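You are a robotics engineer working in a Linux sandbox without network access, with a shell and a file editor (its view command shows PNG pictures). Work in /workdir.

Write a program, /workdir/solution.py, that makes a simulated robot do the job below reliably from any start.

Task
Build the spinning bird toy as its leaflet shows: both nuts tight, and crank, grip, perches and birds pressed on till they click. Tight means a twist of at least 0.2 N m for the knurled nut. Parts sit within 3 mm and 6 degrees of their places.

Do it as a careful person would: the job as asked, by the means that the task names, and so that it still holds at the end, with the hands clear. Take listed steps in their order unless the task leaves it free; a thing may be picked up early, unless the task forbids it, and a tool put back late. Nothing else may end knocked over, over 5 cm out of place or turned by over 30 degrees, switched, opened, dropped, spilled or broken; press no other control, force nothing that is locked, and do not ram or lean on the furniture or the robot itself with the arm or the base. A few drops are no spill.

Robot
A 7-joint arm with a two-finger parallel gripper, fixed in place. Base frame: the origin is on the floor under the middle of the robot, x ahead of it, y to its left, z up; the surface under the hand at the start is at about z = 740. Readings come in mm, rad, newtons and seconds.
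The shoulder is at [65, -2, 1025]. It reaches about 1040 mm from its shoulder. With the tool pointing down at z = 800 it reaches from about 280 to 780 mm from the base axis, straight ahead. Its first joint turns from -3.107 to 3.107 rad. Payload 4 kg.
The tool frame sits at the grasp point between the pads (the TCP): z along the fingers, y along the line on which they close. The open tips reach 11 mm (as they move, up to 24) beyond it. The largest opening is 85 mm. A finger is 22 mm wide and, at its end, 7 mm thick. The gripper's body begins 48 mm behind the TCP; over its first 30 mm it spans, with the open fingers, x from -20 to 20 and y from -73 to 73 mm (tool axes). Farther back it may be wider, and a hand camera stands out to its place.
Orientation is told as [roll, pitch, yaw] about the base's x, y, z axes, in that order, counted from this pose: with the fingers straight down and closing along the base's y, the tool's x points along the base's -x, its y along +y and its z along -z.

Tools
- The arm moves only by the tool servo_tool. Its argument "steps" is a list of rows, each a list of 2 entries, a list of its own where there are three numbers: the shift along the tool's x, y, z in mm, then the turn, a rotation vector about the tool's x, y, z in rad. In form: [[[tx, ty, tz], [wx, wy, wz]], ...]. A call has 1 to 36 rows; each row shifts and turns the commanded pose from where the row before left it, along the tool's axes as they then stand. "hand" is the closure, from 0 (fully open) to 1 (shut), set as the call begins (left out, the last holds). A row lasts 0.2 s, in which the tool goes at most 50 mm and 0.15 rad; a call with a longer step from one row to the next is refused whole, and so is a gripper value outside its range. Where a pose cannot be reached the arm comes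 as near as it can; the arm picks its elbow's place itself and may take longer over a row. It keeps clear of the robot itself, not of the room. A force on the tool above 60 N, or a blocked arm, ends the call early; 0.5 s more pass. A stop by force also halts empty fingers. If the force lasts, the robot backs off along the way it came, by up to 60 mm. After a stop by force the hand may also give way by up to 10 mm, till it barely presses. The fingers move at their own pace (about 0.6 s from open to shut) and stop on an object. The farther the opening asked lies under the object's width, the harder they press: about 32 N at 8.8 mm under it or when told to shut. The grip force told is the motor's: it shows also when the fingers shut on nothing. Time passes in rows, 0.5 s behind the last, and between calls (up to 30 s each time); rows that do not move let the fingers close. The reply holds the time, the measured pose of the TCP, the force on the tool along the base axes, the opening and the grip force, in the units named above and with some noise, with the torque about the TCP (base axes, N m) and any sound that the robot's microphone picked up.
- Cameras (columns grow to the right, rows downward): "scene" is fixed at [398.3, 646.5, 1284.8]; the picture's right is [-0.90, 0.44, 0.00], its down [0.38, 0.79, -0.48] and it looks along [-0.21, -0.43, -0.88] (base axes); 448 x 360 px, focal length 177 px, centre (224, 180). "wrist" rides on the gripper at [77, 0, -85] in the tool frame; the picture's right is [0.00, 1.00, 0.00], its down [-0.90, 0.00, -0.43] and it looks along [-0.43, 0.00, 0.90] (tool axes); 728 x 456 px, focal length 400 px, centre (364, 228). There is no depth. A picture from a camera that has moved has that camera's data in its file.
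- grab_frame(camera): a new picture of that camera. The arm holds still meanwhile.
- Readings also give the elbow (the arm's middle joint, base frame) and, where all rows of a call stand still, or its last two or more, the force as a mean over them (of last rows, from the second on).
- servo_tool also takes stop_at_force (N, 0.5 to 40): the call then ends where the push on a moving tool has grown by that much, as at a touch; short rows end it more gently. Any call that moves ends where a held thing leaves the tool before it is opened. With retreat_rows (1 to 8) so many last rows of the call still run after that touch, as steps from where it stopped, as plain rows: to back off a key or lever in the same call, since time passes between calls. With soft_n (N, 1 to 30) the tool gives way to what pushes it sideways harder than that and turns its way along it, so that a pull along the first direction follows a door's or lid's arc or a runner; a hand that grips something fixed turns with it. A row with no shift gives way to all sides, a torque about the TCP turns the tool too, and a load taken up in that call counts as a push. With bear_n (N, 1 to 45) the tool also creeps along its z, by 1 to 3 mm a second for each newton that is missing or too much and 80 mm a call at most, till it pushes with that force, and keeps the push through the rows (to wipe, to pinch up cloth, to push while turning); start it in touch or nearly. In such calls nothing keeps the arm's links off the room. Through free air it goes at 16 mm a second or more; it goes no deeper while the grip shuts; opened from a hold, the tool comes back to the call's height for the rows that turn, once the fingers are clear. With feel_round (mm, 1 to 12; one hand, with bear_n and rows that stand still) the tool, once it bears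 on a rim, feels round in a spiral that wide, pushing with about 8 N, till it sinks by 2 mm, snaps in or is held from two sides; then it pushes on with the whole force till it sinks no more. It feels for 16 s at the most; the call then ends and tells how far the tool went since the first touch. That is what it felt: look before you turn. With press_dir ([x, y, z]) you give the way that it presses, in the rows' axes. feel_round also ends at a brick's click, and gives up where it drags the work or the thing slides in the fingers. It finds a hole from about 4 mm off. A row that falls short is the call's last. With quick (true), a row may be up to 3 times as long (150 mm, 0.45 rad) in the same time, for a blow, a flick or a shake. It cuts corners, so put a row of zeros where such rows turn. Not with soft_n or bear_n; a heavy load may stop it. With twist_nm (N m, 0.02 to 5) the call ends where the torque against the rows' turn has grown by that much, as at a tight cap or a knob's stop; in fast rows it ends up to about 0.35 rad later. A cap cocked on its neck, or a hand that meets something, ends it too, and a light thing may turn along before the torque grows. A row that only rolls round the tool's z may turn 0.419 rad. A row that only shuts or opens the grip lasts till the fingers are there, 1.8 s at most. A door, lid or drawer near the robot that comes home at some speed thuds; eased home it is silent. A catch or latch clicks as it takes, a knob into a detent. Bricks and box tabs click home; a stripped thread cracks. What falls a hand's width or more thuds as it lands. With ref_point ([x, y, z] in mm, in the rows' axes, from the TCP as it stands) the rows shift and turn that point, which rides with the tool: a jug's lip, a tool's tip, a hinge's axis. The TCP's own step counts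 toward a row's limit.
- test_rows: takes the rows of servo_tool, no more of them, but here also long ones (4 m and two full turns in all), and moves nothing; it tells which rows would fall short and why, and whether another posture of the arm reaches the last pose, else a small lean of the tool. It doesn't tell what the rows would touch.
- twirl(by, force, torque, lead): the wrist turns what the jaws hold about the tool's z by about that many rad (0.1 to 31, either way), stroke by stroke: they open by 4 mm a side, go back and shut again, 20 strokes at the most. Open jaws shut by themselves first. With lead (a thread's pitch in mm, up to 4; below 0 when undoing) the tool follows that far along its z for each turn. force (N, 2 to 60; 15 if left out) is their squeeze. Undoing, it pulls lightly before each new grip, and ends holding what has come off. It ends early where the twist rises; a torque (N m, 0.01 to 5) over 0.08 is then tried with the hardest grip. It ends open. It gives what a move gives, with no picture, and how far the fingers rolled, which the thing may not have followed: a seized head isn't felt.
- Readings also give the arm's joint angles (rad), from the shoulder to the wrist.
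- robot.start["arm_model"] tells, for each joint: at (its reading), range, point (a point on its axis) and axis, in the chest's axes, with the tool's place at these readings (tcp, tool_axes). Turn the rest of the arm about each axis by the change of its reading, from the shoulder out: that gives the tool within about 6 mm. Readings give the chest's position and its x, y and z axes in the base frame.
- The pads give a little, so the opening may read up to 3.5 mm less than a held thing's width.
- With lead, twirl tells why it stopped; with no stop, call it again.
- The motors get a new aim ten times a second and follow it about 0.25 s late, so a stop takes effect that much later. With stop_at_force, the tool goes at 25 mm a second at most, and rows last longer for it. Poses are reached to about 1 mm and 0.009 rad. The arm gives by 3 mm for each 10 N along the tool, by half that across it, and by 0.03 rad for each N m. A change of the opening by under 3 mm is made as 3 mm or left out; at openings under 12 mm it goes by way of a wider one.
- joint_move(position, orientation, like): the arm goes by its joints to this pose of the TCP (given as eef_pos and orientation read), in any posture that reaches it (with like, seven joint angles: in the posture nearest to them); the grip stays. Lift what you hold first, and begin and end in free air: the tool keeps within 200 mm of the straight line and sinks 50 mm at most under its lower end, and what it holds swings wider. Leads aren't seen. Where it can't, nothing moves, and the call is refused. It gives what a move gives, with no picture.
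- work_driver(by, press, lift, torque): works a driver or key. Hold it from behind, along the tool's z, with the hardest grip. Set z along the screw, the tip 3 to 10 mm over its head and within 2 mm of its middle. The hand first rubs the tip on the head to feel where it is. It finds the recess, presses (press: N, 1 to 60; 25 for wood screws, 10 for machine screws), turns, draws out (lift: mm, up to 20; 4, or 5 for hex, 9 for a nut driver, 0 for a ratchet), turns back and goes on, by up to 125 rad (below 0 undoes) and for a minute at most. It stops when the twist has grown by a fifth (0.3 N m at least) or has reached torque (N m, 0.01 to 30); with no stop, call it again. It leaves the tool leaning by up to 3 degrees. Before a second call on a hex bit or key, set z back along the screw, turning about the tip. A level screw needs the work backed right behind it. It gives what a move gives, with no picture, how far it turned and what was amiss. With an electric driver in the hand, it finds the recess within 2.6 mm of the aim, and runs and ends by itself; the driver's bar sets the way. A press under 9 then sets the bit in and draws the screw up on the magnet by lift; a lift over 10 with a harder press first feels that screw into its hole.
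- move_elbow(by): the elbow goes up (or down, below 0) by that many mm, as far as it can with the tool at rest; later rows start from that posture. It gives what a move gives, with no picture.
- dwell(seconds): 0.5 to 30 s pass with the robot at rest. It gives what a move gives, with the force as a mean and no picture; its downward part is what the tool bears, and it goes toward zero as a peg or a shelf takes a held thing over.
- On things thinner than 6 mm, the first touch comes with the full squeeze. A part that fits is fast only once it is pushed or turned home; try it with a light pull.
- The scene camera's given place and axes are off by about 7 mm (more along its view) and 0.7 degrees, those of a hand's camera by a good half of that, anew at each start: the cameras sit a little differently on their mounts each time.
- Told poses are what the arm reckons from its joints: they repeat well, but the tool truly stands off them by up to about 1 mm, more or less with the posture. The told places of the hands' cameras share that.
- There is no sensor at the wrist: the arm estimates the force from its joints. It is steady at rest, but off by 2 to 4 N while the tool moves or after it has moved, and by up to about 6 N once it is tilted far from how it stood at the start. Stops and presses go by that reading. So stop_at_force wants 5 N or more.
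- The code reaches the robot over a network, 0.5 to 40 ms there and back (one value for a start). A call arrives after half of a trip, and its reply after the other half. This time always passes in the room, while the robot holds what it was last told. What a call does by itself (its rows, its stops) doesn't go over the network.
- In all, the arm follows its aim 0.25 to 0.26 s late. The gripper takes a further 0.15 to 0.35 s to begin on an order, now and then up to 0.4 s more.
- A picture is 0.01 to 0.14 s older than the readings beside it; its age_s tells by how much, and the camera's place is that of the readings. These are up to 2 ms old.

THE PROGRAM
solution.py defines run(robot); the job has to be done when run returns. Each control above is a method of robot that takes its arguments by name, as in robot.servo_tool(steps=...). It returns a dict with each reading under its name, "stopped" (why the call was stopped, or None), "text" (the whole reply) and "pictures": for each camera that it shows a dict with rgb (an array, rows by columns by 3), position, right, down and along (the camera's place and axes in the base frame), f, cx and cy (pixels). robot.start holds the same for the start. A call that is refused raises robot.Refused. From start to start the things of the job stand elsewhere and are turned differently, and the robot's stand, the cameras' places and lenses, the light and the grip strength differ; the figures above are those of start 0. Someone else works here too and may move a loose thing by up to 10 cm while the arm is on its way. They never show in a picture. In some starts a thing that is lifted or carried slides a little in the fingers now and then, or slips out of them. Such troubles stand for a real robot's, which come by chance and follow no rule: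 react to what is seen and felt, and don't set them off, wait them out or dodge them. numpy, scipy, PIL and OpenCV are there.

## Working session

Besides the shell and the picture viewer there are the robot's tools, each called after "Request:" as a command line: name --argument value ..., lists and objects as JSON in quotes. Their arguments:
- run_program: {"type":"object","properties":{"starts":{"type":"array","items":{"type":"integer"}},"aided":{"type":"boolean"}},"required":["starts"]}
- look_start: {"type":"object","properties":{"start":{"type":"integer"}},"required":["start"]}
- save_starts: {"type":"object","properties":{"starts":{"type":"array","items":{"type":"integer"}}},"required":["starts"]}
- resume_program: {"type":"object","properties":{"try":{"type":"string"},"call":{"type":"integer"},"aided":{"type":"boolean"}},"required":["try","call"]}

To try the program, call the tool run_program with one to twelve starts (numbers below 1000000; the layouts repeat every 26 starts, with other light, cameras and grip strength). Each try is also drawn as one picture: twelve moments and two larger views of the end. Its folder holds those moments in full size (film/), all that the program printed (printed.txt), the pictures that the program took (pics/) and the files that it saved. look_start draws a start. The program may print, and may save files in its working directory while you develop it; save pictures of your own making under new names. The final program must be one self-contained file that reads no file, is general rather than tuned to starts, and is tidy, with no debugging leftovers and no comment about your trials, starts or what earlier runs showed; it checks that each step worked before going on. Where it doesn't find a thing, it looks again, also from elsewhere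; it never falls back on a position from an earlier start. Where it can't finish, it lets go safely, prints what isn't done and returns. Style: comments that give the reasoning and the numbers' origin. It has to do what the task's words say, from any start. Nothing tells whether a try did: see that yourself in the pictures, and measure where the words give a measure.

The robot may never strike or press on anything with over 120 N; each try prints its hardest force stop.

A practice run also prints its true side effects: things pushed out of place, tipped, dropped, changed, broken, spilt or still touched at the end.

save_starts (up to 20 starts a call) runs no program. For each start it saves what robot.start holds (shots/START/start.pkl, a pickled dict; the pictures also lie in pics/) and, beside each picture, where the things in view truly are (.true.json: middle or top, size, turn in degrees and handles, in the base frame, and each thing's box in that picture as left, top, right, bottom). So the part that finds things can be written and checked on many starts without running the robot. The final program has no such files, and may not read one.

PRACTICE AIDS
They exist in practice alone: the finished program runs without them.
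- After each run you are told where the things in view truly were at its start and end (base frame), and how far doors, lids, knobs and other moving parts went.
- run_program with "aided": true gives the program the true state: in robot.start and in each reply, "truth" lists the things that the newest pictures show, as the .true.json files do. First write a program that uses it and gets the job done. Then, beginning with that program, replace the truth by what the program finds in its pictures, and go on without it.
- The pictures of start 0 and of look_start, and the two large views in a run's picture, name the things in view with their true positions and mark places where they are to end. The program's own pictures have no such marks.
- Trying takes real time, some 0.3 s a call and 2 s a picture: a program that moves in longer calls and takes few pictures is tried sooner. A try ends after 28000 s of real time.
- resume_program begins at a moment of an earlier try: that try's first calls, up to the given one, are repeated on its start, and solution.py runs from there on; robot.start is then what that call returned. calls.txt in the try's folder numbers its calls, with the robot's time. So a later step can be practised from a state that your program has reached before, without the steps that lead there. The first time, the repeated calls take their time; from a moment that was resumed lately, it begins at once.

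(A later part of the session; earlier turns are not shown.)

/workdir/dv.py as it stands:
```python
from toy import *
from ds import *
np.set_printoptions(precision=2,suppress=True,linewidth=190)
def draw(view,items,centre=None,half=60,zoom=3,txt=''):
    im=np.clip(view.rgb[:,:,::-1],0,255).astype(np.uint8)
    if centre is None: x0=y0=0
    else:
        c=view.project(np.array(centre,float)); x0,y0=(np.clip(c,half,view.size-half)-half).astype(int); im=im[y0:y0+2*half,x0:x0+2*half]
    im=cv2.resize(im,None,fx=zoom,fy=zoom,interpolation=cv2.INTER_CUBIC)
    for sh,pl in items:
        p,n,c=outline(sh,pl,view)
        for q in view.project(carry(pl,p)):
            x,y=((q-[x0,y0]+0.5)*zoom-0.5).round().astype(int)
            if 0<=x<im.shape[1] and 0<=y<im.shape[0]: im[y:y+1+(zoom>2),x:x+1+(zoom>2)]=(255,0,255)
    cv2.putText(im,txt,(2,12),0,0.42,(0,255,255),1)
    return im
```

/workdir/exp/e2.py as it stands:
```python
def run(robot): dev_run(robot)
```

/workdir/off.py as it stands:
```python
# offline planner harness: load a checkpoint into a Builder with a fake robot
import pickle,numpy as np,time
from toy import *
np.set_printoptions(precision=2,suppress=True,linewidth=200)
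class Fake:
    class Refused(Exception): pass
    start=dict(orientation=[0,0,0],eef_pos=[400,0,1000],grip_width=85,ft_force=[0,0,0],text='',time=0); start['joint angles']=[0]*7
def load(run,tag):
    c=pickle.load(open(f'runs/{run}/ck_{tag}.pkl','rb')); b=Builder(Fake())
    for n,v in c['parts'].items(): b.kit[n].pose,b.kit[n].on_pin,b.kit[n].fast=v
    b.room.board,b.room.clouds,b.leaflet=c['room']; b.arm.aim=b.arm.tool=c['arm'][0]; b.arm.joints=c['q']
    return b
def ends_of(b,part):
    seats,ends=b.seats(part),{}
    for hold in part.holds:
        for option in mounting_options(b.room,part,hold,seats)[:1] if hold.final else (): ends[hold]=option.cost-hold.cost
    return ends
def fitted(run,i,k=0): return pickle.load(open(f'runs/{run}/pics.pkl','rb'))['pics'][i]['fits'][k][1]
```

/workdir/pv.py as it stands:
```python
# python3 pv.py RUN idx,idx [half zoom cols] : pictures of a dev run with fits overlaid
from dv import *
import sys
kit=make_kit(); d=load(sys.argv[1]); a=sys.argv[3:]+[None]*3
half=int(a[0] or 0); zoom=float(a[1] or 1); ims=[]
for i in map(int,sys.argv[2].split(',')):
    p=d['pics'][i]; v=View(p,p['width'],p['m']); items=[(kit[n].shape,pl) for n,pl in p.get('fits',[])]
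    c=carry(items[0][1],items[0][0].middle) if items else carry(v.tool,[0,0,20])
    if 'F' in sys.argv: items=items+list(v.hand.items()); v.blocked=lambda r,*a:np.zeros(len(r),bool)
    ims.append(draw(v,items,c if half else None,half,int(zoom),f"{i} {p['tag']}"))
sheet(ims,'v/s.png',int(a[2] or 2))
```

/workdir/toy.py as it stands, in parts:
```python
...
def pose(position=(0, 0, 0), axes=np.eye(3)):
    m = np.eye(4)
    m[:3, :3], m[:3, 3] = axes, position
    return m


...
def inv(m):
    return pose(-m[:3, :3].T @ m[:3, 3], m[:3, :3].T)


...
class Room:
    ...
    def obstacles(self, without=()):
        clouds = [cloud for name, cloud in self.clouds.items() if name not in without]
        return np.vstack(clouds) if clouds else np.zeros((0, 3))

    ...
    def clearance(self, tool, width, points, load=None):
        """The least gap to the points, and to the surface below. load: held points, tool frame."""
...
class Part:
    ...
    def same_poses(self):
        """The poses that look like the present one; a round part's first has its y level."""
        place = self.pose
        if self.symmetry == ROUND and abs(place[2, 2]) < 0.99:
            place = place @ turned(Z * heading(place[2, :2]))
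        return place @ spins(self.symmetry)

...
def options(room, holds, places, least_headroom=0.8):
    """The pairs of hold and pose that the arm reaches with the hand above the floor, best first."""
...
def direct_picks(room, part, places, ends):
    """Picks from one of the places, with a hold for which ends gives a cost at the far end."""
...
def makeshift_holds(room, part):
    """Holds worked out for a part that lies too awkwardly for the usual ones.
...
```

```bash
cd /workdir; cat src/p4_vision.py
```

```text
# ----------------------------------------------------------------------------------------------
# Pictures: colours, outlines, and fitting a shape's outline to the edges seen
# ----------------------------------------------------------------------------------------------

# Hue from, hue to (degrees) and least saturation of each material, after white balance.
COLOURS = {"red": (-20, 10, 0.36), "brown": (9, 30, 0.24), "walnut": (9, 30, 0.22),
           "wood": (22, 39, 0.27), "yellow": (38, 60, 0.45), "green": (80, 150, 0.22),
           "blue": (198, 240, 0.38), "orange": (14, 36, 0.55)}


def hue_and_saturation(rgb):
    r, g, b = np.moveaxis(rgb, -1, 0)
    top = np.maximum(np.maximum(r, g), b)
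    hue = np.degrees(np.arctan2(np.sqrt(3) * (g - b), 2 * r - g - b))
    # The 12 grey levels added keep the grain of dark pixels from passing for colour.
    return hue, (top - np.minimum(np.minimum(r, g), b)) / (top + 12)


def likeness(hue, saturation, colour):
    """From 0 to 1: how well pixels match a material's colour."""
    first, last, least = COLOURS[colour]
    inside = (last - first) / 2 - np.abs(wrap(hue - (first + last) / 2, 360))
    return np.clip(0.5 + inside / 6, 0, 1) * np.clip(0.5 + (saturation - least) / 0.16, 0, 1)


class View:
    """A picture of the hand camera, with the place it was taken from."""

    def __init__(self, picture, width, mount_error=np.eye(4)):
        rgb = cv2.GaussianBlur(picture["rgb"].astype(np.float32), (0, 0), 0.6)
        # Board and table are all but grey and fill most pictures: they give the white balance.
        sample = rgb[::4, ::4].reshape(-1, 3)
        sample = sample[(sample.min(1) > 35) & (sample.max(1) < 250)]
        tints = sample / sample.mean(1, keepdims=True)
        cast = np.ones(3)
        for allowed in (0.14, 0.07):
            grey = tints[np.abs(tints - cast).max(1) < allowed]
            cast = np.median(grey, axis=0) if len(grey) > 300 else cast
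        self.rgb = rgb / cast.astype(np.float32)
        axes = np.c_[picture["right"], picture["down"], picture["along"]]
        self.told = pose(picture["position"], Rotation.from_matrix(axes).as_matrix())
        self.focal = picture["f"]
        self.centre = np.array([picture["cx"], picture["cy"]]) - 0.5
        self.size = np.array(rgb.shape[1::-1])
        self.tool = self.told @ inv(MOUNT)
        low, high = hand_boxes(width)
        fingers = Shape([("black", a + CORNERS * (b - a)) for a, b in zip(low[:10], high[:10])])
        self.hand = {fingers: self.tool}     # shapes and poses of the fingers and of what they hold
        self.masks = {}
        self.correct(mount_error)

    def correct(self, mount_error):
        self.camera = self.told @ mount_error
        self.eye = self.camera[:3, 3]

    def project(self, points):
        local = (points - self.eye) @ self.camera[:3, :3]
        return local[..., :2] / np.maximum(local[..., 2:], 1e-3) * self.focal + self.centre

    def rays(self, pixels):
        flat = (np.asarray(pixels, float) - self.centre) / self.focal
        return unit(np.insert(flat, 2, 1.0, axis=-1)) @ self.camera[:3, :3].T

    def on_plane(self, pixels, z):
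        rays = self.rays(pixels)
        return self.eye + rays * (z - self.eye[2]) / np.minimum(rays[..., 2:], -1e-3)

    def inside(self, pixels, margin=2):
        return np.all((pixels > margin) & (pixels < self.size - 1 - margin), axis=-1)

    def sample(self, pixels, image=None):
        grid = np.asarray(pixels, np.float32)
        return cv2.remap(self.rgb if image is None else image, grid[..., 0], grid[..., 1],
                         cv2.INTER_LINEAR, borderMode=cv2.BORDER_REPLICATE)

    def mask(self, colour, blur=0.0):
        if (colour, blur) not in self.masks:
            mask = likeness(*hue_and_saturation(self.rgb), colour).astype(np.float32)
            self.masks[colour, blur] = cv2.GaussianBlur(mask, (0, 0), blur) if blur else mask
        return self.masks[colour, blur]

    def blocked(self, rays, distances, others, colours=None):
        """Whether any of the others (shape, pose) lies on these rays before the distances.

        With colours, a piece that lies behind also counts if it has the ray's colour.
        """
        hidden = np.zeros(len(rays), bool)
        for shape, place in others:
            eye, local = carry(inv(place), self.eye), rays @ place[:3, :3]
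            near = length(np.cross(shape.middle - eye, local)) < shape.radius
            if near.any():
                met = shape.hits(eye, local[near])
                hidden[near] |= met.min(axis=1) < distances[near]
                if colours is not None:
                    behind = np.char.replace(shape.colours, "walnut", "brown")[met.argmin(axis=1)]
                    hidden[near] |= np.isfinite(met.min(axis=1)) & (behind == colours[near])
        return hidden


def outline(shape, place, view, others=(), keen=False, spacing=2.5):
    """The visible outline: points (shape's frame), outward normals (pixels), colours inside.

    Unless keen, it leaves out what stands against another thing of the same colour.
    """
    points, normals, owners = [], [], []
    loops = []
    for index, (colour, corners) in enumerate(shape.pieces):
        if colour == "plain":
            continue
        pixels = view.project(carry(place, corners))
        order = cv2.convexHull(pixels.astype(np.float32), returnPoints=False)[:, 0]
        loops.append((index, corners[order], pixels[order]))
    eye = carry(inv(place), view.eye)
    for index, (_, x, z, radius, facing) in enumerate(shape.circles, len(shape.pieces)):
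        corners = circle(radius, z, x, 48)
        steepness = (eye[2] - z) / length(eye - [x, 0, z])
        if facing * steepness > 0.2 if facing else abs(steepness) < 0.7:
            loops.append((index, corners, view.project(carry(place, corners))))
    for index, corners, pixels in loops:
        edges = np.roll(pixels, -1, axis=0) - pixels
        side = np.sign(np.sum(pixels[:, 0] * edges[:, 1] - pixels[:, 1] * edges[:, 0]))
        run = np.r_[0, np.cumsum(length(edges))]
        at = np.arange(spacing / 2, min(run[-1], 4000), spacing)
        edge = np.searchsorted(run, at) - 1
        share = ((at - run[edge]) / (run[edge + 1] - run[edge]))[:, None]
        points.append(corners[edge] * (1 - share) + corners[(edge + 1) % len(corners)] * share)
        normals.append(side * unit(edges[edge, ::-1] * [1, -1]))
        owners.append(np.full(len(at), index))
    points, normals, owners = np.vstack(points), np.vstack(normals), np.concatenate(owners)
    colours = np.array([*shape.colours, *[ring[0] for ring in shape.circles]])
    # An edge shows where the ray just outside it meets nothing nearer, nor the same colour.
    pixels = view.project(carry(place, points))
    rays, distances = view.rays(pixels + 1.5 * normals), length(points - eye)
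    met = shape.hits(eye, rays @ place[:3, :3])
    count = len(shape.pieces)
    on_face = owners >= count
    alike = (colours[:count] == colours[owners, None]) & ~on_face[:, None]
    hides = (met < distances[:, None] - np.where(on_face, 3.0, -1.0)[:, None]) | (alike & (met < 1e9))
    hides[np.flatnonzero(~on_face), owners[~on_face]] = False
    shown = ~hides.any(axis=1) & view.inside(pixels, 4)
    hand = [item for item in view.hand.items() if item[0] is not shape]
    shown &= ~view.blocked(rays, distances, [*hand, *others], None if keen else colours[owners])
    return points[shown], normals[shown], colours[owners[shown]]


def find_edges(view, pixels, normals, colours, reach, keen):
    """How far along each normal the colour ends (pixels), and how surely (0 to 1).

    keen: any step in the picture counts too, as shaded flanks lose their colour. That is only
    safe where the pose is all but known.
    """
    steps = np.arange(-reach - 4, reach + 4.01, 0.5)
    rgb = view.sample(pixels[:, None] + normals[:, None] * steps[:, None])
    hue, saturation = hue_and_saturation(rgb)
    drop = np.zeros((len(pixels), len(steps) - 16))
    for colour in np.unique(colours):
        rows = colours == colour
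        light = np.log(rgb[rows].mean(axis=2) + 10)
        rise = light[:, 10:-6] - light[:, 6:-10]
        if colour in COLOURS:
            total = np.cumsum(likeness(hue[rows], saturation[rows], colour), axis=1)
            drop[rows] = (total[:, 7:-9] - total[:, 2:-14] - total[:, 13:-3] + total[:, 8:-8]) / 5
        else:    # bare metal has no colour of its own: a step of 10 % in brightness is a sure edge
            drop[rows] = np.abs(rise) / (np.abs(rise) + 0.08)
        if colour == "brown":    # its shaded side is too dark to show a hue
            drop[rows] = np.maximum(drop[rows], np.clip(rise * 2, 0, 0.7))
    if keen:
        change = np.abs(np.log((rgb[:, 10:-6] + 15) / (rgb[:, 6:-10] + 15))).max(axis=2)
        drop = np.maximum(drop, 0.8 * change / (change + 0.15))
    offsets = steps[8:-8]
    best = np.argmax(drop * (1 - 0.4 * (offsets / reach) ** 2), axis=1)
    rows = np.arange(len(pixels))
    sure = np.clip((drop[rows, best] - 0.15) / 0.4, 0, 1)
    # The colour test only finds the pixel; the edge lies where the mix of both sides is steepest.
    window = rgb[rows[:, None], best[:, None] + np.arange(3, 14)]
    mix = np.sum(window * unit(window[:, :2].sum(1) - window[:, -2:].sum(1))[:, None], axis=2)
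    slope = np.maximum(mix[:, :-2] - mix[:, 2:], 0) ** 2 + 1e-6
    # Shading makes coloured parts look half a pixel smaller than their known sizes.
    shaded = 0.45 * np.isin(colours, list(COLOURS))
    return offsets[best] + slope @ np.arange(-2, 2.01, 0.5) / slope.sum(axis=1) + shaded, sure


class Match:
    """A shape's outline in one view, paired with the edges found near it."""

    def __init__(self, shape, place, view, reach, others=(), keen=False):
        self.view = view
        self.points, self.normals, colours = outline(shape, place, view, others, keen)
        self.found, self.sure = np.zeros((0, 2)), np.zeros(0)
        if len(self.points):
            pixels = view.project(carry(place, self.points))
            offsets, self.sure = find_edges(view, pixels, self.normals, colours, reach, keen and reach < 4)
            self.found = pixels + self.normals * offsets[:, None]

    def linearised(self, place):
        """The misses (pixels), and how a small move of the shape or the camera makes up for them."""
        view, seen = self.view, inv(self.view.camera) @ place
        local = carry(seen, self.points)
        flat = local[:, :2] / local[:, 2:]
        pull = np.c_[self.normals, -np.sum(self.normals * flat, axis=1)] * view.focal / local[:, 2:]
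        own = pull @ seen[:3, :3]
        misses = np.sum((self.found - flat * view.focal - view.centre) * self.normals, axis=1)
        return misses, np.c_[own, np.cross(self.points, own)], -np.c_[pull, np.cross(local, pull)]


def nudged(place, step):
    return place @ pose(step[:3], rot(step[3:6]))


def fit(shape, place, views, reaches=(8, 5, 3, 2), others=(), prior=None, keen=False):
    """Moves the shape till its outline lies on the edges in all views.

    prior: (pose, frame, six standard deviations along and about that frame's axes).
    Returns the pose, and the share of the outline that lies on an edge.
    """
    quality = 0.0
    for reach in reaches:
        matches = [Match(shape, place, view, reach, others, keen) for view in views]
        sure = np.concatenate([match.sure for match in matches])
        if len(sure) < 12:
            return place, 0.0
        for _ in range(3):
            misses, rows, _ = map(np.concatenate, zip(*[match.linearised(place) for match in matches]))
            weights = sure / (1 + (misses / (0.25 * reach)) ** 2)
            # Light damping holds still what the outline cannot tell, as the spin of a cylinder.
            normal = rows.T @ (rows * weights[:, None]) + np.diag([0.3] * 3 + [300.0] * 3)
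            pull = rows.T @ (weights * misses)
            if prior is not None:    # neighbouring edge points err together: count them as 2 px off
                expected, frame, spread = prior
                off = inv(frame) @ place @ inv(expected) @ frame
                own = inv(frame) @ place
                lever = np.cross(own[:3, 3], own[:3, :3].T).T
                carried = np.block([[own[:3, :3], lever], [np.zeros((3, 3)), own[:3, :3]]])
                stiff = carried.T * (2.0 / np.asarray(spread, float)) ** 2
                normal += stiff @ carried
                pull -= stiff @ np.r_[off[:3, 3], rotvec(off)]
            place = nudged(place, np.linalg.solve(normal, pull))
        quality = np.mean(sure * np.exp(-(misses / 1.2) ** 2))
    return place, quality


def calibrate(shape, place, views):
    """Finds the camera's true seat on the hand, from views of one shape from all round."""
    mount_error = np.eye(4)
    for view in views:
        view.correct(mount_error)
    for reach in (3, 2, 2, 2):
        matches = []
        for view in views:    # at first the views disagree, so each finds its edges by itself
            own = place
            if reach == 3:
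                own, _ = fit(shape, place, [view], (16, 10, 6, 4),
                             prior=(place, place, [5, 5, 5, 0.02, 0.02, 0.03]))
            matches.append(Match(shape, own, view, reach))
        sure = np.concatenate([match.sure for match in matches])
        for scale in (20, 3, 1, 0.5) if reach == 3 else (0.5, 0.5):
            misses, *rows = map(np.concatenate, zip(*[match.linearised(place) for match in matches]))
            rows, weights = np.hstack(rows), sure / (1 + (misses / scale) ** 2)
            damping = np.diag([0.3] * 3 + [300.0] * 3 + [0.3] * 3 + [1e4] * 3)
            step = np.linalg.solve(rows.T @ (rows * weights[:, None]) + damping, rows.T @ (weights * misses))
            place, mount_error = nudged(place, step), nudged(mount_error, step[6:])
            for view in views:
                view.correct(mount_error)
    return mount_error, place, np.mean(sure * np.exp(-(misses / 1.2) ** 2))


def even_tilts(step):
    """Turns that take z to directions spread evenly, about that far apart."""
    count = int(2 * TURN / step ** 2)
    heights, around = 1 - (np.arange(count) + 0.5) * 2 / count, np.arange(count) * 2.39996
    ups = np.c_[np.sqrt(1 - heights ** 2)[:, None] * np.c_[np.cos(around), np.sin(around)], heights]
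    return [turned(swing(Z, up)) for up in ups]


TURNS = np.concatenate([tilt @ spins(20) for tilt in even_tilts(rad(18))])


def overlap(shape, places, views):
    """For each pose, how much of the silhouette lies on the shape's colours, less what lies beside."""
    points, normals, colours = shape.facets
    world = points @ places[:, :3, :3].transpose(0, 2, 1) + places[:, None, :3, 3]
    total = np.zeros(len(places))
    for view in views:
        sight = np.einsum("nij,ni->nj", places[:, :3, :3], view.eye - world.mean(axis=1))
        sizes = np.maximum(sight @ normals.T, 0) / length(sight)[:, None] ** 3
        pixels = view.project(world)
        for colour in set(colours) & set(COLOURS):
            own = colours == colour
            total += np.sum(sizes[:, own] * (view.sample(pixels[:, own], view.mask(colour, 1.0)) - 0.45), axis=1)
    return total


# On either side of a nut: rings in its hole, round the hole, just inside the rim and just outside.
NUT_RINGS = np.array([np.vstack([circle(radius, z, count=10) for radius, z in zip((2.6, 6, 11, 14.2), heights)])
                      for heights in ([0, 0, NUT_BOSS, NUT_BOSS], [NUT_TOP] * 4)])


def nut_marks(places, views):
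    """For each pose of a nut, how plainly the views show its dark hole and its rim: up to 1 each."""
    marks, weights = np.zeros((2, len(places)))
    for view in views:
        facing = np.sum(places[:, :3, 2] * unit(view.eye - places[:, :3, 3]), axis=1)
        world = NUT_RINGS[(facing > 0) * 1] @ places[:, :3, :3].transpose(0, 2, 1) + places[:, None, :3, 3]
        light = np.log(view.sample(view.project(world)).mean(axis=2) + 10) / 0.3    # 30 % counts in full
        hole, face, rim, beyond = np.split(light, 4, axis=1)
        weight = np.clip(np.abs(facing) * 4 - 0.8, 0, 1)    # a face seen edge-on tells nothing
        steps = np.clip([face - hole, np.abs(rim - beyond), -np.abs(rim - face)], -1, 1)
        marks, weights = marks + weight * steps.sum(axis=0).mean(axis=1), weights + weight
    return marks / np.maximum(weights, 0.6 * len(views))


def rough_nut_poses(middle, views, count):
    """The best few of all tilts, each at its best place within 15 mm of that middle."""
    shifts = np.mgrid[-15:16:2.5, -15:16:2.5, -15:16:3.0].reshape(3, -1).T
    found = []
    for tilt in even_tilts(rad(24)):
        places = np.tile(pose(middle) @ tilt @ pose(-NUT.middle), (len(shifts), 1, 1))
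        places[:, :3, 3] += shifts
        scores = nut_marks(places, views)
        found.append((scores.max(), places[scores.argmax()]))
    return [place for _, place in sorted(found, key=lambda item: -item[0])[:count]]


def rough_poses(shape, places, views, count, spread):
    """The best few of the poses, each bettered by trying others round it.

    spread: how far these may lie, along and about the base's axes.
    """
    kept = []
    for index in np.argsort(-overlap(shape, places, views))[:400]:
        if len(kept) < 3 * count and all(np.sum(places[index, :3, :3] * places[k, :3, :3]) < 2.7 for k in kept):
            kept.append(index)
    places, random = places[kept] @ pose(shape.centroid), np.random.default_rng(1)
    for size in (1.5, 1, 1, 0.7, 0.7, 0.5, 0.3):
        nudges = random.normal(size=(40, 6)) * size * spread
        nudges[0] = 0
        tried = np.repeat(places[:, None], 40, axis=1)
        tried[..., :3, :3] = Rotation.from_rotvec(nudges[:, 3:]).as_matrix() @ tried[..., :3, :3]
        tried[..., :3, 3] += nudges[:, :3]
        scores = overlap(shape, tried.reshape(-1, 4, 4) @ pose(-shape.centroid), views).reshape(-1, 40)
        places = tried[np.arange(len(kept)), scores.argmax(axis=1)]
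    return list(places[np.argsort(-scores.max(axis=1))[:count]] @ pose(-shape.centroid))


def blob_middle(colour, near, radius, views, z=None):
    """Where the rays through the middles of the colour's patches round that point meet (at z)."""
    normal, pull = 0.002 * np.eye(3), 0.002 * near
    if z is not None:
        normal, pull = normal + np.diag(100 * Z), pull + 100 * z * Z
    for view in views:
        rows, columns = np.nonzero(view.mask(colour) > 0.5)
        pixels, centre = np.c_[columns, rows], view.project(near)
        for _ in range(3):
            close = pixels[length(pixels - centre) < radius * view.focal / length(near - view.eye)]
            centre = close.mean(axis=0) if len(close) else centre
        ray = view.rays(centre)
        across = np.eye(3) - np.outer(ray, ray)
        normal, pull = normal + across, pull + across @ view.eye
    return np.linalg.solve(normal, pull)
```

```bash
cd /workdir; head -75 runs/021_start172/log.txt | grep -v candidate | cut -c1-200 | tail -48;  python3 pv.py 021_start172 53,54,55,56 0 1 2
```

```text
111 inspect green gear q0.73 at [494 -34 791] d [0.7 0.2 0.3] [ 0.1 -0.1  0. ] tilt 0.2 pics [27, 28] 
CHECKPOINT red gear 111.5 cpu 30
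117 measure red gear q0.88 at [553  87 769] d [-0.2 -0.4  0.4] [-0.2  0.1  0. ] tilt 0.2 pics [29, 30] 
117 plan red gear 5 [(0.7, 36.7, [0.0, 0.0, -1.0])]
124 pregrasp red gear q0.89 at [553  87 768] d [-0.1  0.  -0.1] [  0.   -0.1 120. ] tilt 0.0 pics [31] 
127 closed red gear 17.6 [0.72 0.  ] [ 1.6 -0.3 -0.2]
127 hold red gear q0.91 at [553  87 768] d [-0.2  0.3 -0.1] [-0.  -0.6 -0. ] tilt 0.4 pics [32] 
128 hold red gear q0.91 at [553  87 795] d [ 0.1  0.  -0.1] [ 0.  -0.1 -0. ] tilt 0.4 pics [33] 
133 hold red gear q0.88 at [492 -91 814] d [-0.  -0.  -0.1] [-0.  -0.1 -0. ] tilt 0.1 pics [34] 
133 parent base q0.92 at [ 491 -112  778] d [-0.1  0.2 -0. ] [-0. -0.  0.] tilt 0.2 pics [34] 
136 down pos [-0.1  0.2 -0.3] F [ 0.3 -0.6  4. ] w 17.6  []
142 inspect red gear q0.75 at [492 -90 791] d [0.5 0.2 0.3] [-0.  -0.   0.4] tilt 0.2 pics [35, 36] 
CHECKPOINT yellow gear 142.8 cpu 36
149 measure yellow gear q0.83 at [683  -4 758] d [ 0.  -0.3 -0.5] [-0.1  0.1 -0. ] tilt 0.2 pics [37, 38] 
149 plan yellow gear 5 [(1.2, 36.7, [0.0, 0.0, -1.0])]
157 pregrasp yellow gear q0.81 at [683  -4 758] d [-0.   0.1 -0.2] [ -0.   -0.  -30.1] tilt 0.0 pics [39] 
160 closed yellow gear 18.0 [0.36 0.  ] [ 1.5 -0.5 -0.8]
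160 hold yellow gear q0.87 at [683  -5 759] d [-0.7  0.2 -0.2] [-0.  -0.8 -0. ] tilt 0.6 pics [40] 
162 hold yellow gear q0.91 at [683  -5 785] d [ 0.1 -0.   0.1] [0.1 0.5 0. ] tilt 0.1 pics [41] 
166 hold yellow gear q0.88 at [ 490 -139  814] d [ 0.1 -0.  -0. ] [0.1 0.1 0. ] tilt 0.4 pics [42] 
166 parent base q0.91 at [ 491 -112  778] d [-0.2 -0.2  0. ] [-0.   0.  -0.1] tilt 0.2 pics [42] 
169 down pos [-0.1  0.1 -0.5] F [ 0.2 -0.4  1.2] w 18.0  []
177 inspect yellow gear q0.62 at [ 491 -140  791] d [ 0.3 -0.1  0.1] [0.1 0.1 0.2] tilt 0.1 pics [43, 44] 
CHECKPOINT blue gear 178.1 cpu 44
184 measure blue gear q0.88 at [672 192 764] d [ 0.2 -0.3 -0.3] [-0.1 -0.1 -0. ] tilt 12.6 pics [45, 46] 
184 plan blue gear 5 [(1.2, 36.7, [0.04, -0.01, -1.0])]
191 pregrasp blue gear q0.80 at [672 192 764] d [ 0.3  0.2 -0.2] [ 39.3   1.4 175.6] tilt 12.7 pics [47] 
194 closed blue gear 18.0 [0.88 0.  ] [-0.3 -0.4  0.7]
194 hold blue gear q0.85 at [672 192 764] d [-0.8  0.  -0.3] [ 0.5 -0.4 -0. ] tilt 13.1 pics [48] 
196 hold blue gear q0.87 at [672 193 790] d [-0.1 -0.1  0.1] [0.2 0.1 0.1] tilt 13.0 pics [49] 
201 hold blue gear q0.91 at [ 489 -189  814] d [-0.1  0.   0.2] [ 0.1 -0.1  0.1] tilt 0.1 pics [50] 
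201 parent base q0.93 at [ 491 -112  778] d [-0.   0.1 -0. ] [0. 0. 0.] tilt 0.2 pics [50] 
204 down pos [ 0.5 -0.3 -0.4] F [ 0.2 -0.4  3. ] w 18.0  []
211 inspect blue gear q0.68 at [ 489 -188  790] d [ 0.1 -0.  -0. ] [ 0.   0.  -0.2] tilt 0.2 pics [51, 52] 
CHECKPOINT bridge 211.7 cpu 50
219 measure bridge q0.69 at [ 412 -159  761] d [ 0.4 -0.4  0.1] [ 0. -0. -0.] tilt 0.0 pics [53, 54, 55] 
219 plan bridge 20 []
219 awkward bridge 30 False
244 pregrasp bridge q0.85 at [ 412 -159  761] d [-0.3  0.2 -0. ] [-0.1 -0.5 -0. ] tilt 0.5 pics [56] 
248 closed bridge 34.8 [0.65 0.  ] [ 0.5 -1.2  0.3]
248 hold bridge q0.91 at [ 411 -158  761] d [-0.6  0.2 -0.5] [0.6 0.1 1.3] tilt 0.8 pics [57] 
250 hold bridge q0.93 at [ 411 -158  787] d [-0. -0.  0.] [ 0.2  0.  -0.1] tilt 1.0 pics [58] 
250 TROUBLE there is no way to put the bridge down None
251 hold bridge q0.85 at [ 412 -158  813] d [-0.1 -0.   0.1] [ 0.1 -0.1 -0. ] tilt 1.1 pics [59] 
251 TROUBLE there is no way to put the bridge down None
252 hold bridge q0.88 at [ 412 -159  839] d [-0.   0.   0.1] [ 0.1 -0.  -0. ] tilt 1.3 pics [60] 
252 TROUBLE there is no way to put the bridge down None
253 hold bridge q0.86 at [ 411 -158  865] d [-0.  -0.   0.1] [ 0.1 -0.1 -0. ] tilt 1.4 pics [61] 
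```

View /workdir/v/s.png

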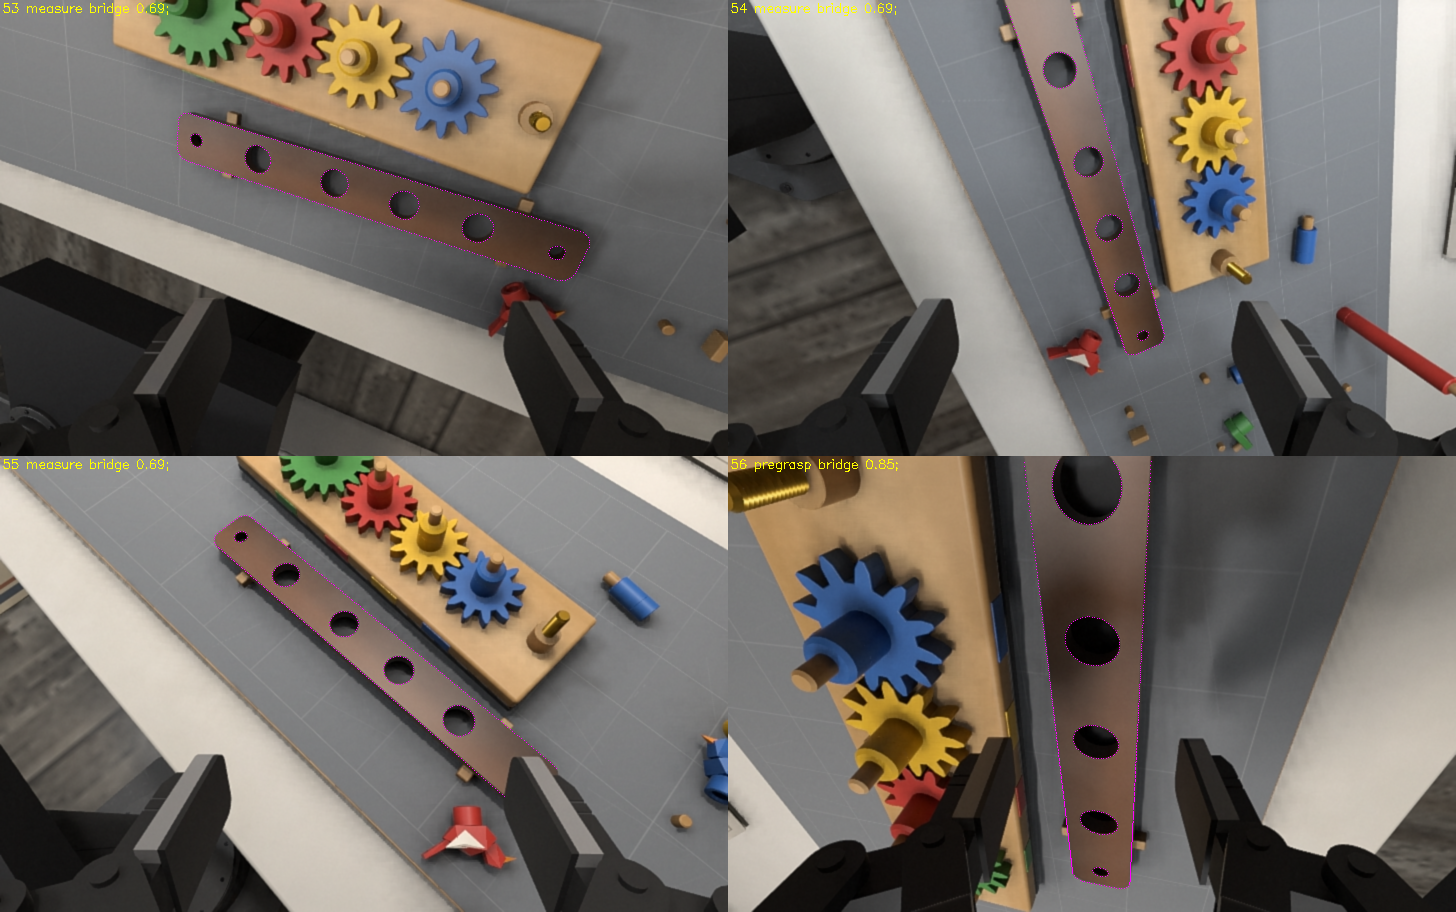

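```bash
cd /workdir; grep -v candidate runs/021_start172/log.txt | head -16 | cut -c1-200; grep -c "closed base" runs/0{19,21}*/log.txt | tr '\n' ' '; cat > t30.py <<'E'
from off import *
b=load('021_start172','bridge'); p=b.kit['bridge']; room=b.room
print(inv(b.base.pose)@p.pose)
pts=room.obstacles(['bridge'])
for o in options(room,p.holds,p.same_poses())[:20]:
    print(o.tool[:3,2],o.tool[2,3].round(1),[np.round(room.clearance(o.tool,w,pts),1) for w in (34,42,46)],[ (n,round(room.clearance(o.tool,42,c)[0],1)) for n,c in room.clouds.items() if n!='bridge' and room.clearance(o.tool,42,c)[0]<3])
H=makeshift_holds(room,p)
for o in direct_picks(room,p,p.pose[None],dict.fromkeys(H,0)): print(o.cost,o.opening,o.hold.width,'\n',o.hold.tool)
E
python3 build.py exp/dev.py exp/e2.py; ls toy.py; cat build.py; python3 t30.py
```

```text
65 calibrate base q0.86 at [ 491 -112  778] d [-3.3  1.3  0.1] [   0.3   -0.1 -179.3] tilt 0.2 pics [13, 14, 15, 16, 17, 18, 19, 20] 
65 survey missing [] board [ 496.63 -159.44] -88.0 leaflet [  0. 240. -10.] strain -0.82
CHECKPOINT green gear 80.8 cpu 24
86 measure green gear q0.90 at [410  98 768] d [ 0.1 -0.3 -0.2] [ 0.1  0.1 -0.1] tilt 0.1 pics [21, 22] 
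86 plan green gear 5 [(0.5, 36.7, [0.0, -0.0, -1.0])]
92 pregrasp green gear q0.91 at [409  98 768] d [-0.2 -0.2 -0.1] [  0.   0. -90.] tilt 0.0 pics [23] 
96 closed green gear 17.6 [0.72 0.  ] [ 0.3 -0.3  1.1]
96 hold green gear q0.91 at [409  98 768] d [-0.2  0.3  0.4] [-0.  -0.3 -0.3] tilt 0.2 pics [24] 
98 hold green gear q0.93 at [410  98 794] d [-0.1 -0.   0.2] [0.1 0.2 0. ] tilt 0.1 pics [25] 
100 hold green gear q0.89 at [494 -35 814] d [-0. -0.  0.] [ 0.  0. -0.] tilt 0.2 pics [26] 
100 parent base q0.94 at [ 491 -112  778] d [-0.5  0.1 -0. ] [-0.   0.1  0. ] tilt 0.1 pics [26] 
104 down pos [ 0.3  0.  -0.5] F [-0.1 -0.3  3. ] w 17.6  []
111 inspect green gear q0.73 at [494 -34 791] d [0.7 0.2 0.3] [ 0.1 -0.1  0. ] tilt 0.2 pics [27, 28] 
CHECKPOINT red gear 111.5 cpu 30
117 measure red gear q0.88 at [553  87 769] d [-0.2 -0.4  0.4] [-0.2  0.1  0. ] tilt 0.2 pics [29, 30] 
117 plan red gear 5 [(0.7, 36.7, [0.0, 0.0, -1.0])]
runs/019_start131/log.txt:0 runs/019_start132/log.txt:1 runs/019_start133/log.txt:1 runs/019_start134/log.txt:0 runs/019_start135/log.txt:0 runs/019_start136/log.txt:0 runs/019_start137/log.txt:0 runs/019_start138/log.txt:1 runs/019_start139/log.txt:0 runs/019_start140/log.txt:0 runs/019_start144/log.txt:0 runs/019_start149/log.txt:1 runs/021_start158/log.txt:1 runs/021_start160/log.txt:0 runs/021_start163/log.txt:0 runs/021_start164/log.txt:1 runs/021_start165/log.txt:0 runs/021_start166/log.txt:0 runs/021_start167/log.txt:0 runs/021_start169/log.txt:0 runs/021_start170/log.txt:0 runs/021_start171/log.txt:0 runs/021_start172/log.txt:0 runs/021_start173/log.txt:0 toy.py
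import glob,sys
code=''.join(open(f).read() for f in sorted(glob.glob('/workdir/src/p*.py')))
open('/workdir/toy.py','w').write(code)
if len(sys.argv)==1: code=''.join(l for l in code.splitlines(True) if not l.rstrip().endswith('#DEV'))
for f in sys.argv[1:]: code+='\n\n'+open(f).read()
open('/workdir/solution.py','w').write(code)
[[  1.    -0.07   0.    48.81]
 [  0.07   1.     0.   -78.23]
 [ -0.    -0.     1.   -14.02]
 [  0.     0.     0.     1.  ]]
[ 0.  0. -1.] 777.7 [array([4.6, 4.7]), array([0.7, 5.6]), array([-1.3,  6.2])] [('base', np.float64(0.7))]
[ 0.  0. -1.] 777.7 [array([4.6, 4.7]), array([0.7, 5.6]), array([-1.3,  6.2])] [('base', np.float64(0.7))]
[-0.01  0.21 -0.98] 779.4 [array([4.5, 4.7]), array([0.5, 5.6]), array([-1.4,  6.2])] [('base', np.float64(0.5))]
[ 0.01 -0.21 -0.98] 779.4 [array([4.7, 4.7]), array([0.8, 5.6]), array([-1. ,  6.2])] [('base', np.float64(0.8))]
[ 0.01 -0.21 -0.98] 779.4 [array([4.7, 4.7]), array([0.8, 5.6]), array([-1. ,  6.2])] [('base', np.float64(0.8))]
[-0.01  0.21 -0.98] 779.4 [array([4.5, 4.7]), array([0.5, 5.6]), array([-1.4,  6.2])] [('base', np.float64(0.5))]
[-0.02  0.41 -0.91] 780.1 [array([4.4, 4.7]), array([0.4, 5.5]), array([-1.5,  6.1])] [('base', np.float64(0.4))]
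[ 0.02 -0.41 -0.91] 780.1 [array([5. , 4.7]), array([1.1, 5.5]), array([-0.6,  6.1])] [('base', np.float64(1.1))]
[ 0.02 -0.41 -0.91] 780.1 [array([5. , 4.7]), array([1.1, 5.5]), array([-0.6,  6.1])] [('base', np.float64(1.1))]
[ 0.  0. -1.] 781.2 [array([4.6, 8.2]), array([0.7, 9.1]), array([-1.3,  9.7])] [('base', np.float64(0.7))]
[-0.02  0.41 -0.91] 780.1 [array([4.4, 4.7]), array([0.4, 5.5]), array([-1.5,  6.1])] [('base', np.float64(0.4))]
[ 0.  0. -1.] 781.2 [array([4.6, 8.2]), array([0.7, 9.1]), array([-1.3,  9.7])] [('base', np.float64(0.7))]
[-0.01  0.21 -0.98] 782.9 [array([4.5, 8.2]), array([0.6, 9.1]), array([-0.7,  9.7])] [('base', np.float64(0.6))]
[ 0.01 -0.21 -0.98] 782.9 [array([4.8, 8.2]), array([1.3, 9.1]), array([-0.4,  9.7])] [('base', np.float64(1.3))]
[ 0.01 -0.21 -0.98] 782.9 [array([4.8, 8.2]), array([1.3, 9.1]), array([-0.4,  9.7])] [('base', np.float64(1.3))]
[-0.01  0.21 -0.98] 782.9 [array([4.5, 8.2]), array([0.6, 9.1]), array([-0.7,  9.7])] [('base', np.float64(0.6))]
[-0.02  0.41 -0.91] 783.6 [array([4.4, 8.2]), array([0.5, 9. ]), array([-0.9,  9.6])] [('base', np.float64(0.5))]
[ 0.02 -0.41 -0.91] 783.6 [array([5.5, 8.2]), array([1.7, 9. ]), array([-0.1,  9.6])] [('base', np.float64(1.7))]
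[ 0.02 -0.41 -0.91] 783.6 [array([5.5, 8.2]), array([1.7, 9. ]), array([-0.1,  9.6])] [('base', np.float64(1.7))]
[-0.02  0.41 -0.91] 783.6 [array([4.4, 8.2]), array([0.5, 9. ]), array([-0.9,  9.6])] [('base', np.float64(0.5))]
5.698505341132808 52.87074792688301 34.87074792688301 
 [[ 0.92 -0.04 -0.4   2.35]
 [ 0.05 -0.98  0.21 -4.43]
 [-0.4  -0.21 -0.89 25.17]
 [ 0.    0.    0.    1.  ]]
5.9357915911113475 53.24179156345227 35.24179156345227 
 [[  0.98  -0.04   0.22 -11.69]
 [ -0.08  -0.98   0.2   -3.78]
 [  0.2   -0.21  -0.96  23.74]
 [  0.     0.     0.     1.  ]]
6.103816691695634 53.24179156345227 35.24179156345227 
 [[-1.    0.04  0.01 -7.36]
 [ 0.04  0.98  0.21 -4.04]
 [-0.    0.21 -0.98 24.18]
 [ 0.    0.    0.    1.  ]]
```

```bash
cd /workdir; cat src/p2_parts.py; cat ed.py; mkdir -p bak; cp -r src bak/src_021
```

```text
# ----------------------------------------------------------------------------------------------
# The kit: shapes as measured in close pictures, each in its own frame with z up as it is mounted
# ----------------------------------------------------------------------------------------------

TABLE_Z = 740.0
BOARD_HALF, BOARD_THICK = np.array([430.0, 165.0]), 10.0
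# The hand camera in the tool frame as told (columns: right, down, along); calibrated at each start.
MOUNT = pose([76.85, 0, -84.35], rot(Y * -0.4457) @ rot(Z * np.pi / 2))


def circle(radius, z=0.0, x=0.0, count=28):
    angles = np.arange(count) * TURN / count
    return np.c_[x + radius * np.cos(angles), radius * np.sin(angles), np.full(count, z)]


def cylinder(radius, bottom, top, chamfer=0.0, x=0.0):
    rings = [circle(radius, bottom, x), circle(radius - chamfer, top, x)]
    if chamfer:
        rings.append(circle(radius, top - chamfer, x))
    return np.vstack(rings)


def slab(x0, x1, half, bottom, top, corner=0.0):
    """A plate with rounded corners."""
    ring = circle(corner, count=16) @ rot(Z * TURN / 32).T * [1, 1, 0]
    side = circle(1, count=16) @ rot(Z * TURN / 32).T > 0
    ring[:, 0] += np.where(side[:, 0], x1 - corner, x0 + corner)
    ring[:, 1] += np.where(side[:, 1], half - corner, corner - half)
    return np.vstack([ring + Z * bottom, ring + Z * top])


def mirrored(points):
    points = np.array(points, float)
    return np.vstack([points, points[points[:, 1] != 0] * [1, -1, 1]])


class Shape:
    """Convex pieces (colour, corners), and level circles on them (colour, x, z, radius, facing).

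    A circle faces up (1), down (-1) or outwards (0).
    """

    def __init__(self, pieces, circles=()):
        self.pieces, self.circles = pieces, circles
        self.colours = np.array([colour for colour, _ in pieces])
        self.colour = pieces[0][0]
        hulls = [ConvexHull(corners) for _, corners in pieces]
        planes = [np.unique(np.round(hull.equations, 3), axis=0) for hull in hulls]
        self.planes = np.vstack(planes)
        self.firsts = np.cumsum([0] + [len(p) for p in planes[:-1]])
        self.corners = np.vstack([corners for _, corners in pieces])
        self.middle = (self.corners.min(0) + self.corners.max(0)) / 2
        self.radius = length(self.corners - self.middle).max()
        self.hulls, self.skins = hulls, {}

    def centroid(self):
        return self.facets[0].mean(axis=0)

    def skin(self, spacing=2.5):
        """Points on the pieces' surfaces, and the piece that each belongs to."""
        if spacing not in self.skins:
            points, owners = [], []
            for index, hull in enumerate(self.hulls):
                found = []
                for a, b, c in hull.points[hull.simplices]:
                    n = int(max(length(a - b), length(b - c), length(c - a)) / spacing * 1.5) + 1
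                    i, j = np.triu_indices(n + 1)
                    found.append(a + np.outer(i, b - a) / n + np.outer(n - j, c - a) / n)
                found = np.vstack(found)
                keep = np.unique(np.round(found / spacing), axis=0, return_index=True)[1]
                points.append(found[keep])
                owners.append(np.full(len(keep), index))
            self.skins[spacing] = np.vstack(points), np.concatenate(owners)
        return self.skins[spacing]

    def facets(self):
        """Points strewn evenly over the outer surface, with their normals and colours."""
        corners = np.vstack([hull.points[hull.simplices] for hull in self.hulls])
        normals = np.vstack([hull.equations[:, :3] for hull in self.hulls])
        colours = np.repeat(self.colours, [len(hull.simplices) for hull in self.hulls])
        areas = length(np.cross(corners[:, 1] - corners[:, 0], corners[:, 2] - corners[:, 0]))
        random = np.random.default_rng(0)
        chosen = random.choice(len(areas), 1000, p=areas / areas.sum())
        points = np.sum(random.dirichlet(np.ones(3), len(chosen))[..., None] * corners[chosen], axis=1)
        outer = [k for k, (point, normal) in enumerate(zip(points, normals[chosen]))
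                 if self.hits(point + 0.1 * normal, normal[None]).min() > 4][:260]
        return points[outer], normals[chosen[outer]], colours[chosen[outer]]

    def contains(self, points):
        """Which of the points lie over 1 mm deep in a piece."""
        heights = points @ self.planes[:, :3].T + self.planes[:, 3]
        return np.maximum.reduceat(heights, self.firsts, axis=1).min(axis=1) < -1

    def hits(self, eye, rays):
        """How far along each ray (rows) each piece (columns) is met; infinite for a miss."""
        slope = rays @ self.planes[:, :3].T
        reach = -(self.planes[:, :3] @ eye + self.planes[:, 3]) / np.where(slope == 0, 1e-12, slope)
        enter = np.maximum.reduceat(np.where(slope < 0, reach, -np.inf), self.firsts, axis=1)
        leave = np.minimum.reduceat(np.where(slope >= 0, reach, np.inf), self.firsts, axis=1)
        return np.where((enter < leave) & (leave > 0), enter, np.inf)


# The base's frame lies in the middle of its top face, with x from the green to the blue pin.
PINS = {"green": -77.8, "red": -21.1, "yellow": 27.6, "blue": 76.3}
STUDS = (-125.8, 125.8)
BASE_HEIGHT, WASHER, PIN_TOP, POST_TOP, STUD_TOP = 20.8, 1.0, 18.0, 14.0, 35.0
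BRIDGE_THICK, HUB_TOP, PEG, NUT_BOSS, NUT_TOP = 8.0, 27.0, 10.0, 3.6, 13.8
CRANK_THROW, CRANK_TOP = 28.0, 21.0
TEETH = {"green": 16, "red": 12, "yellow": 12, "blue": 12}      # module 4
PERCHES = {"blue": 30.0, "yellow": 65.0, "red": 100.0}          # lengths without the peg

# Pieces of the colour "plain" hide things and are in the way, but show no usable edge.
BASE = Shape(
    [("wood", np.vstack([slab(-142.7, 142.7, 41.9, -12, -1.8, 2.7), slab(-141, 141, 40, -1, 0, 2.7)])),
     ("plain", slab(-141, 141, 40, -BASE_HEIGHT, -12, 2.7))]
    + [("metal", cylinder(2.9, 0, PIN_TOP - 0.4, 0.5, x)) for x in PINS.values()]
    + [("post", cylinder(7.9, 0, POST_TOP, 0.5, x)) for x in STUDS]
    + [("metal", cylinder(3.9, POST_TOP, STUD_TOP - 0.5, 0.7, x)) for x in STUDS],
    [(colour, x, 0, 13.0, 1) for colour, x in PINS.items()])
BRIDGE = Shape(
    [("walnut", slab(-141, 141, 17.2, BRIDGE_THICK - 0.5, BRIDGE_THICK, 8.5)),
     ("plain", slab(-140.5, 140.5, 16.7, 0, BRIDGE_THICK - 0.5, 8.5))],
    [("hole", x, BRIDGE_THICK, 9.65, 1) for x in PINS.values()]
    + [("hole", x, BRIDGE_THICK, 4.6, 1) for x in STUDS])
NUT = Shape([("metal", cylinder(12.7, NUT_BOSS, NUT_TOP, 0.2)), ("plain", cylinder(8.2, 0, NUT_BOSS))],
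            [("hole", 0, NUT_TOP, 4.15, 1), ("metal", 0, NUT_TOP, 12.5, 1),
             ("hole", 0, 0, 4.75, -1), ("metal", 0, 0, 7.6, -1), ("metal", 0, NUT_BOSS, 12.5, -1)])
GRIP = Shape([("brown", cylinder(7.9, 0, 23.8, 3.2))],
             [("hole", 0, 1.0, 3.3, -1), ("seam", 0, 10.3, 7.9, 0), ("seam", 0, 20.6, 7.9, 0)])
CRANK = Shape([("green", cylinder(9.1, 0, 13.3)),
               ("green", np.vstack([slab(-9.1, 9, 9.1, 13.3, CRANK_TOP - 0.1, 4.6),
                                    slab(20, 34.8, 6.9, 13.3, CRANK_TOP - 0.1, 4.6)])),
               ("wood", cylinder(3.05, CRANK_TOP, CRANK_TOP + PEG, 0.7, CRANK_THROW))])


def gear_shape(colour):
    pitch = 2.0 * TEETH[colour]
    tooth = mirrored([[pitch + out, half, z] for out, half in ((-6, 3.35), (0.3, 2.45), (3.5, 0.9))
                      for z in (0, 7.9)])
    return Shape([(colour, cylinder(pitch - 5.2, 0, 7.9)), (colour, cylinder(9.35, 7.9, HUB_TOP, 1.75)),
                  ("wood", cylinder(4, HUB_TOP, HUB_TOP + PEG, 0.75))]
                 + [(colour, tooth @ rot(Z * TURN * k / TEETH[colour]).T) for k in range(TEETH[colour])])


def perch_shape(colour):
    top = PERCHES[colour]
    return Shape([(colour, cylinder(7.5, 0, top, 0.4)), ("wood", cylinder(4, top, top + PEG, 0.75))])


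def bird_shape(colour):
    """Socket, body, head, tail, beak and wings; x points to the beak."""
    body = [[-13.4, 0, 14.8], [-17, 0, 19], [13.3, 0, 15.7], [15.8, 0, 20.8], [0.2, 2.9, 25.9],
            [0, 5.4, 9.6], [-9.9, 9, 15.7], [13.3, 6.9, 16.2], [-9.3, 8, 10.4], [8.2, 7.7, 10.2],
            [5.7, 6.2, 24], [-6.2, 6.8, 22.5]]
    head = [[5.8, 0, 22.7], [9.1, 0, 30.3], [17.7, 0, 23.7], [17.5, 0, 29.4], [15, 4, 32],
            [14.3, 4, 18.9], [9.1, 4.4, 29.3], [18.9, 3.6, 26.9]]
    tail = [[-12, 3.5, 16.9], [-10.9, 3, 20.6], [-27, 6.2, 26], [-25.8, 6, 28.2]]
    beak = [[26.3, 0, 26.9], [17.6, 3.2, 26.4], [16.9, 0, 25.2], [17.3, 0, 29.5]]
    wing = np.array([[-15.3, 7.2, 22.1], [6.5, 9.2, 22.1], [-3.9, 9.2, 12.9], [-5, 8.9, 18.2]])
    return Shape([(colour, cylinder(8.05, 0, 10.6))] + [(colour, mirrored(p)) for p in (body, head, tail)]
                 + [("orange", mirrored(beak)), ("white", wing), ("white", wing * [1, -1, 1])])
def sub(f,a,b,n=1):
    f='/workdir/src/'+f if '/' not in f else f
    s=open(f).read(); assert s.count(a)>=1,(f,a); open(f,'w').write(s.replace(a,b) if n==0 else s.replace(a,b,n))
def cut(f,start,end,new):
    f='/workdir/src/'+f if '/' not in f else f
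    s=open(f).read(); i=s.index(start); j=s.index(end,i) if end else len(s); open(f,'w').write(s[:i]+new+s[j:])
```

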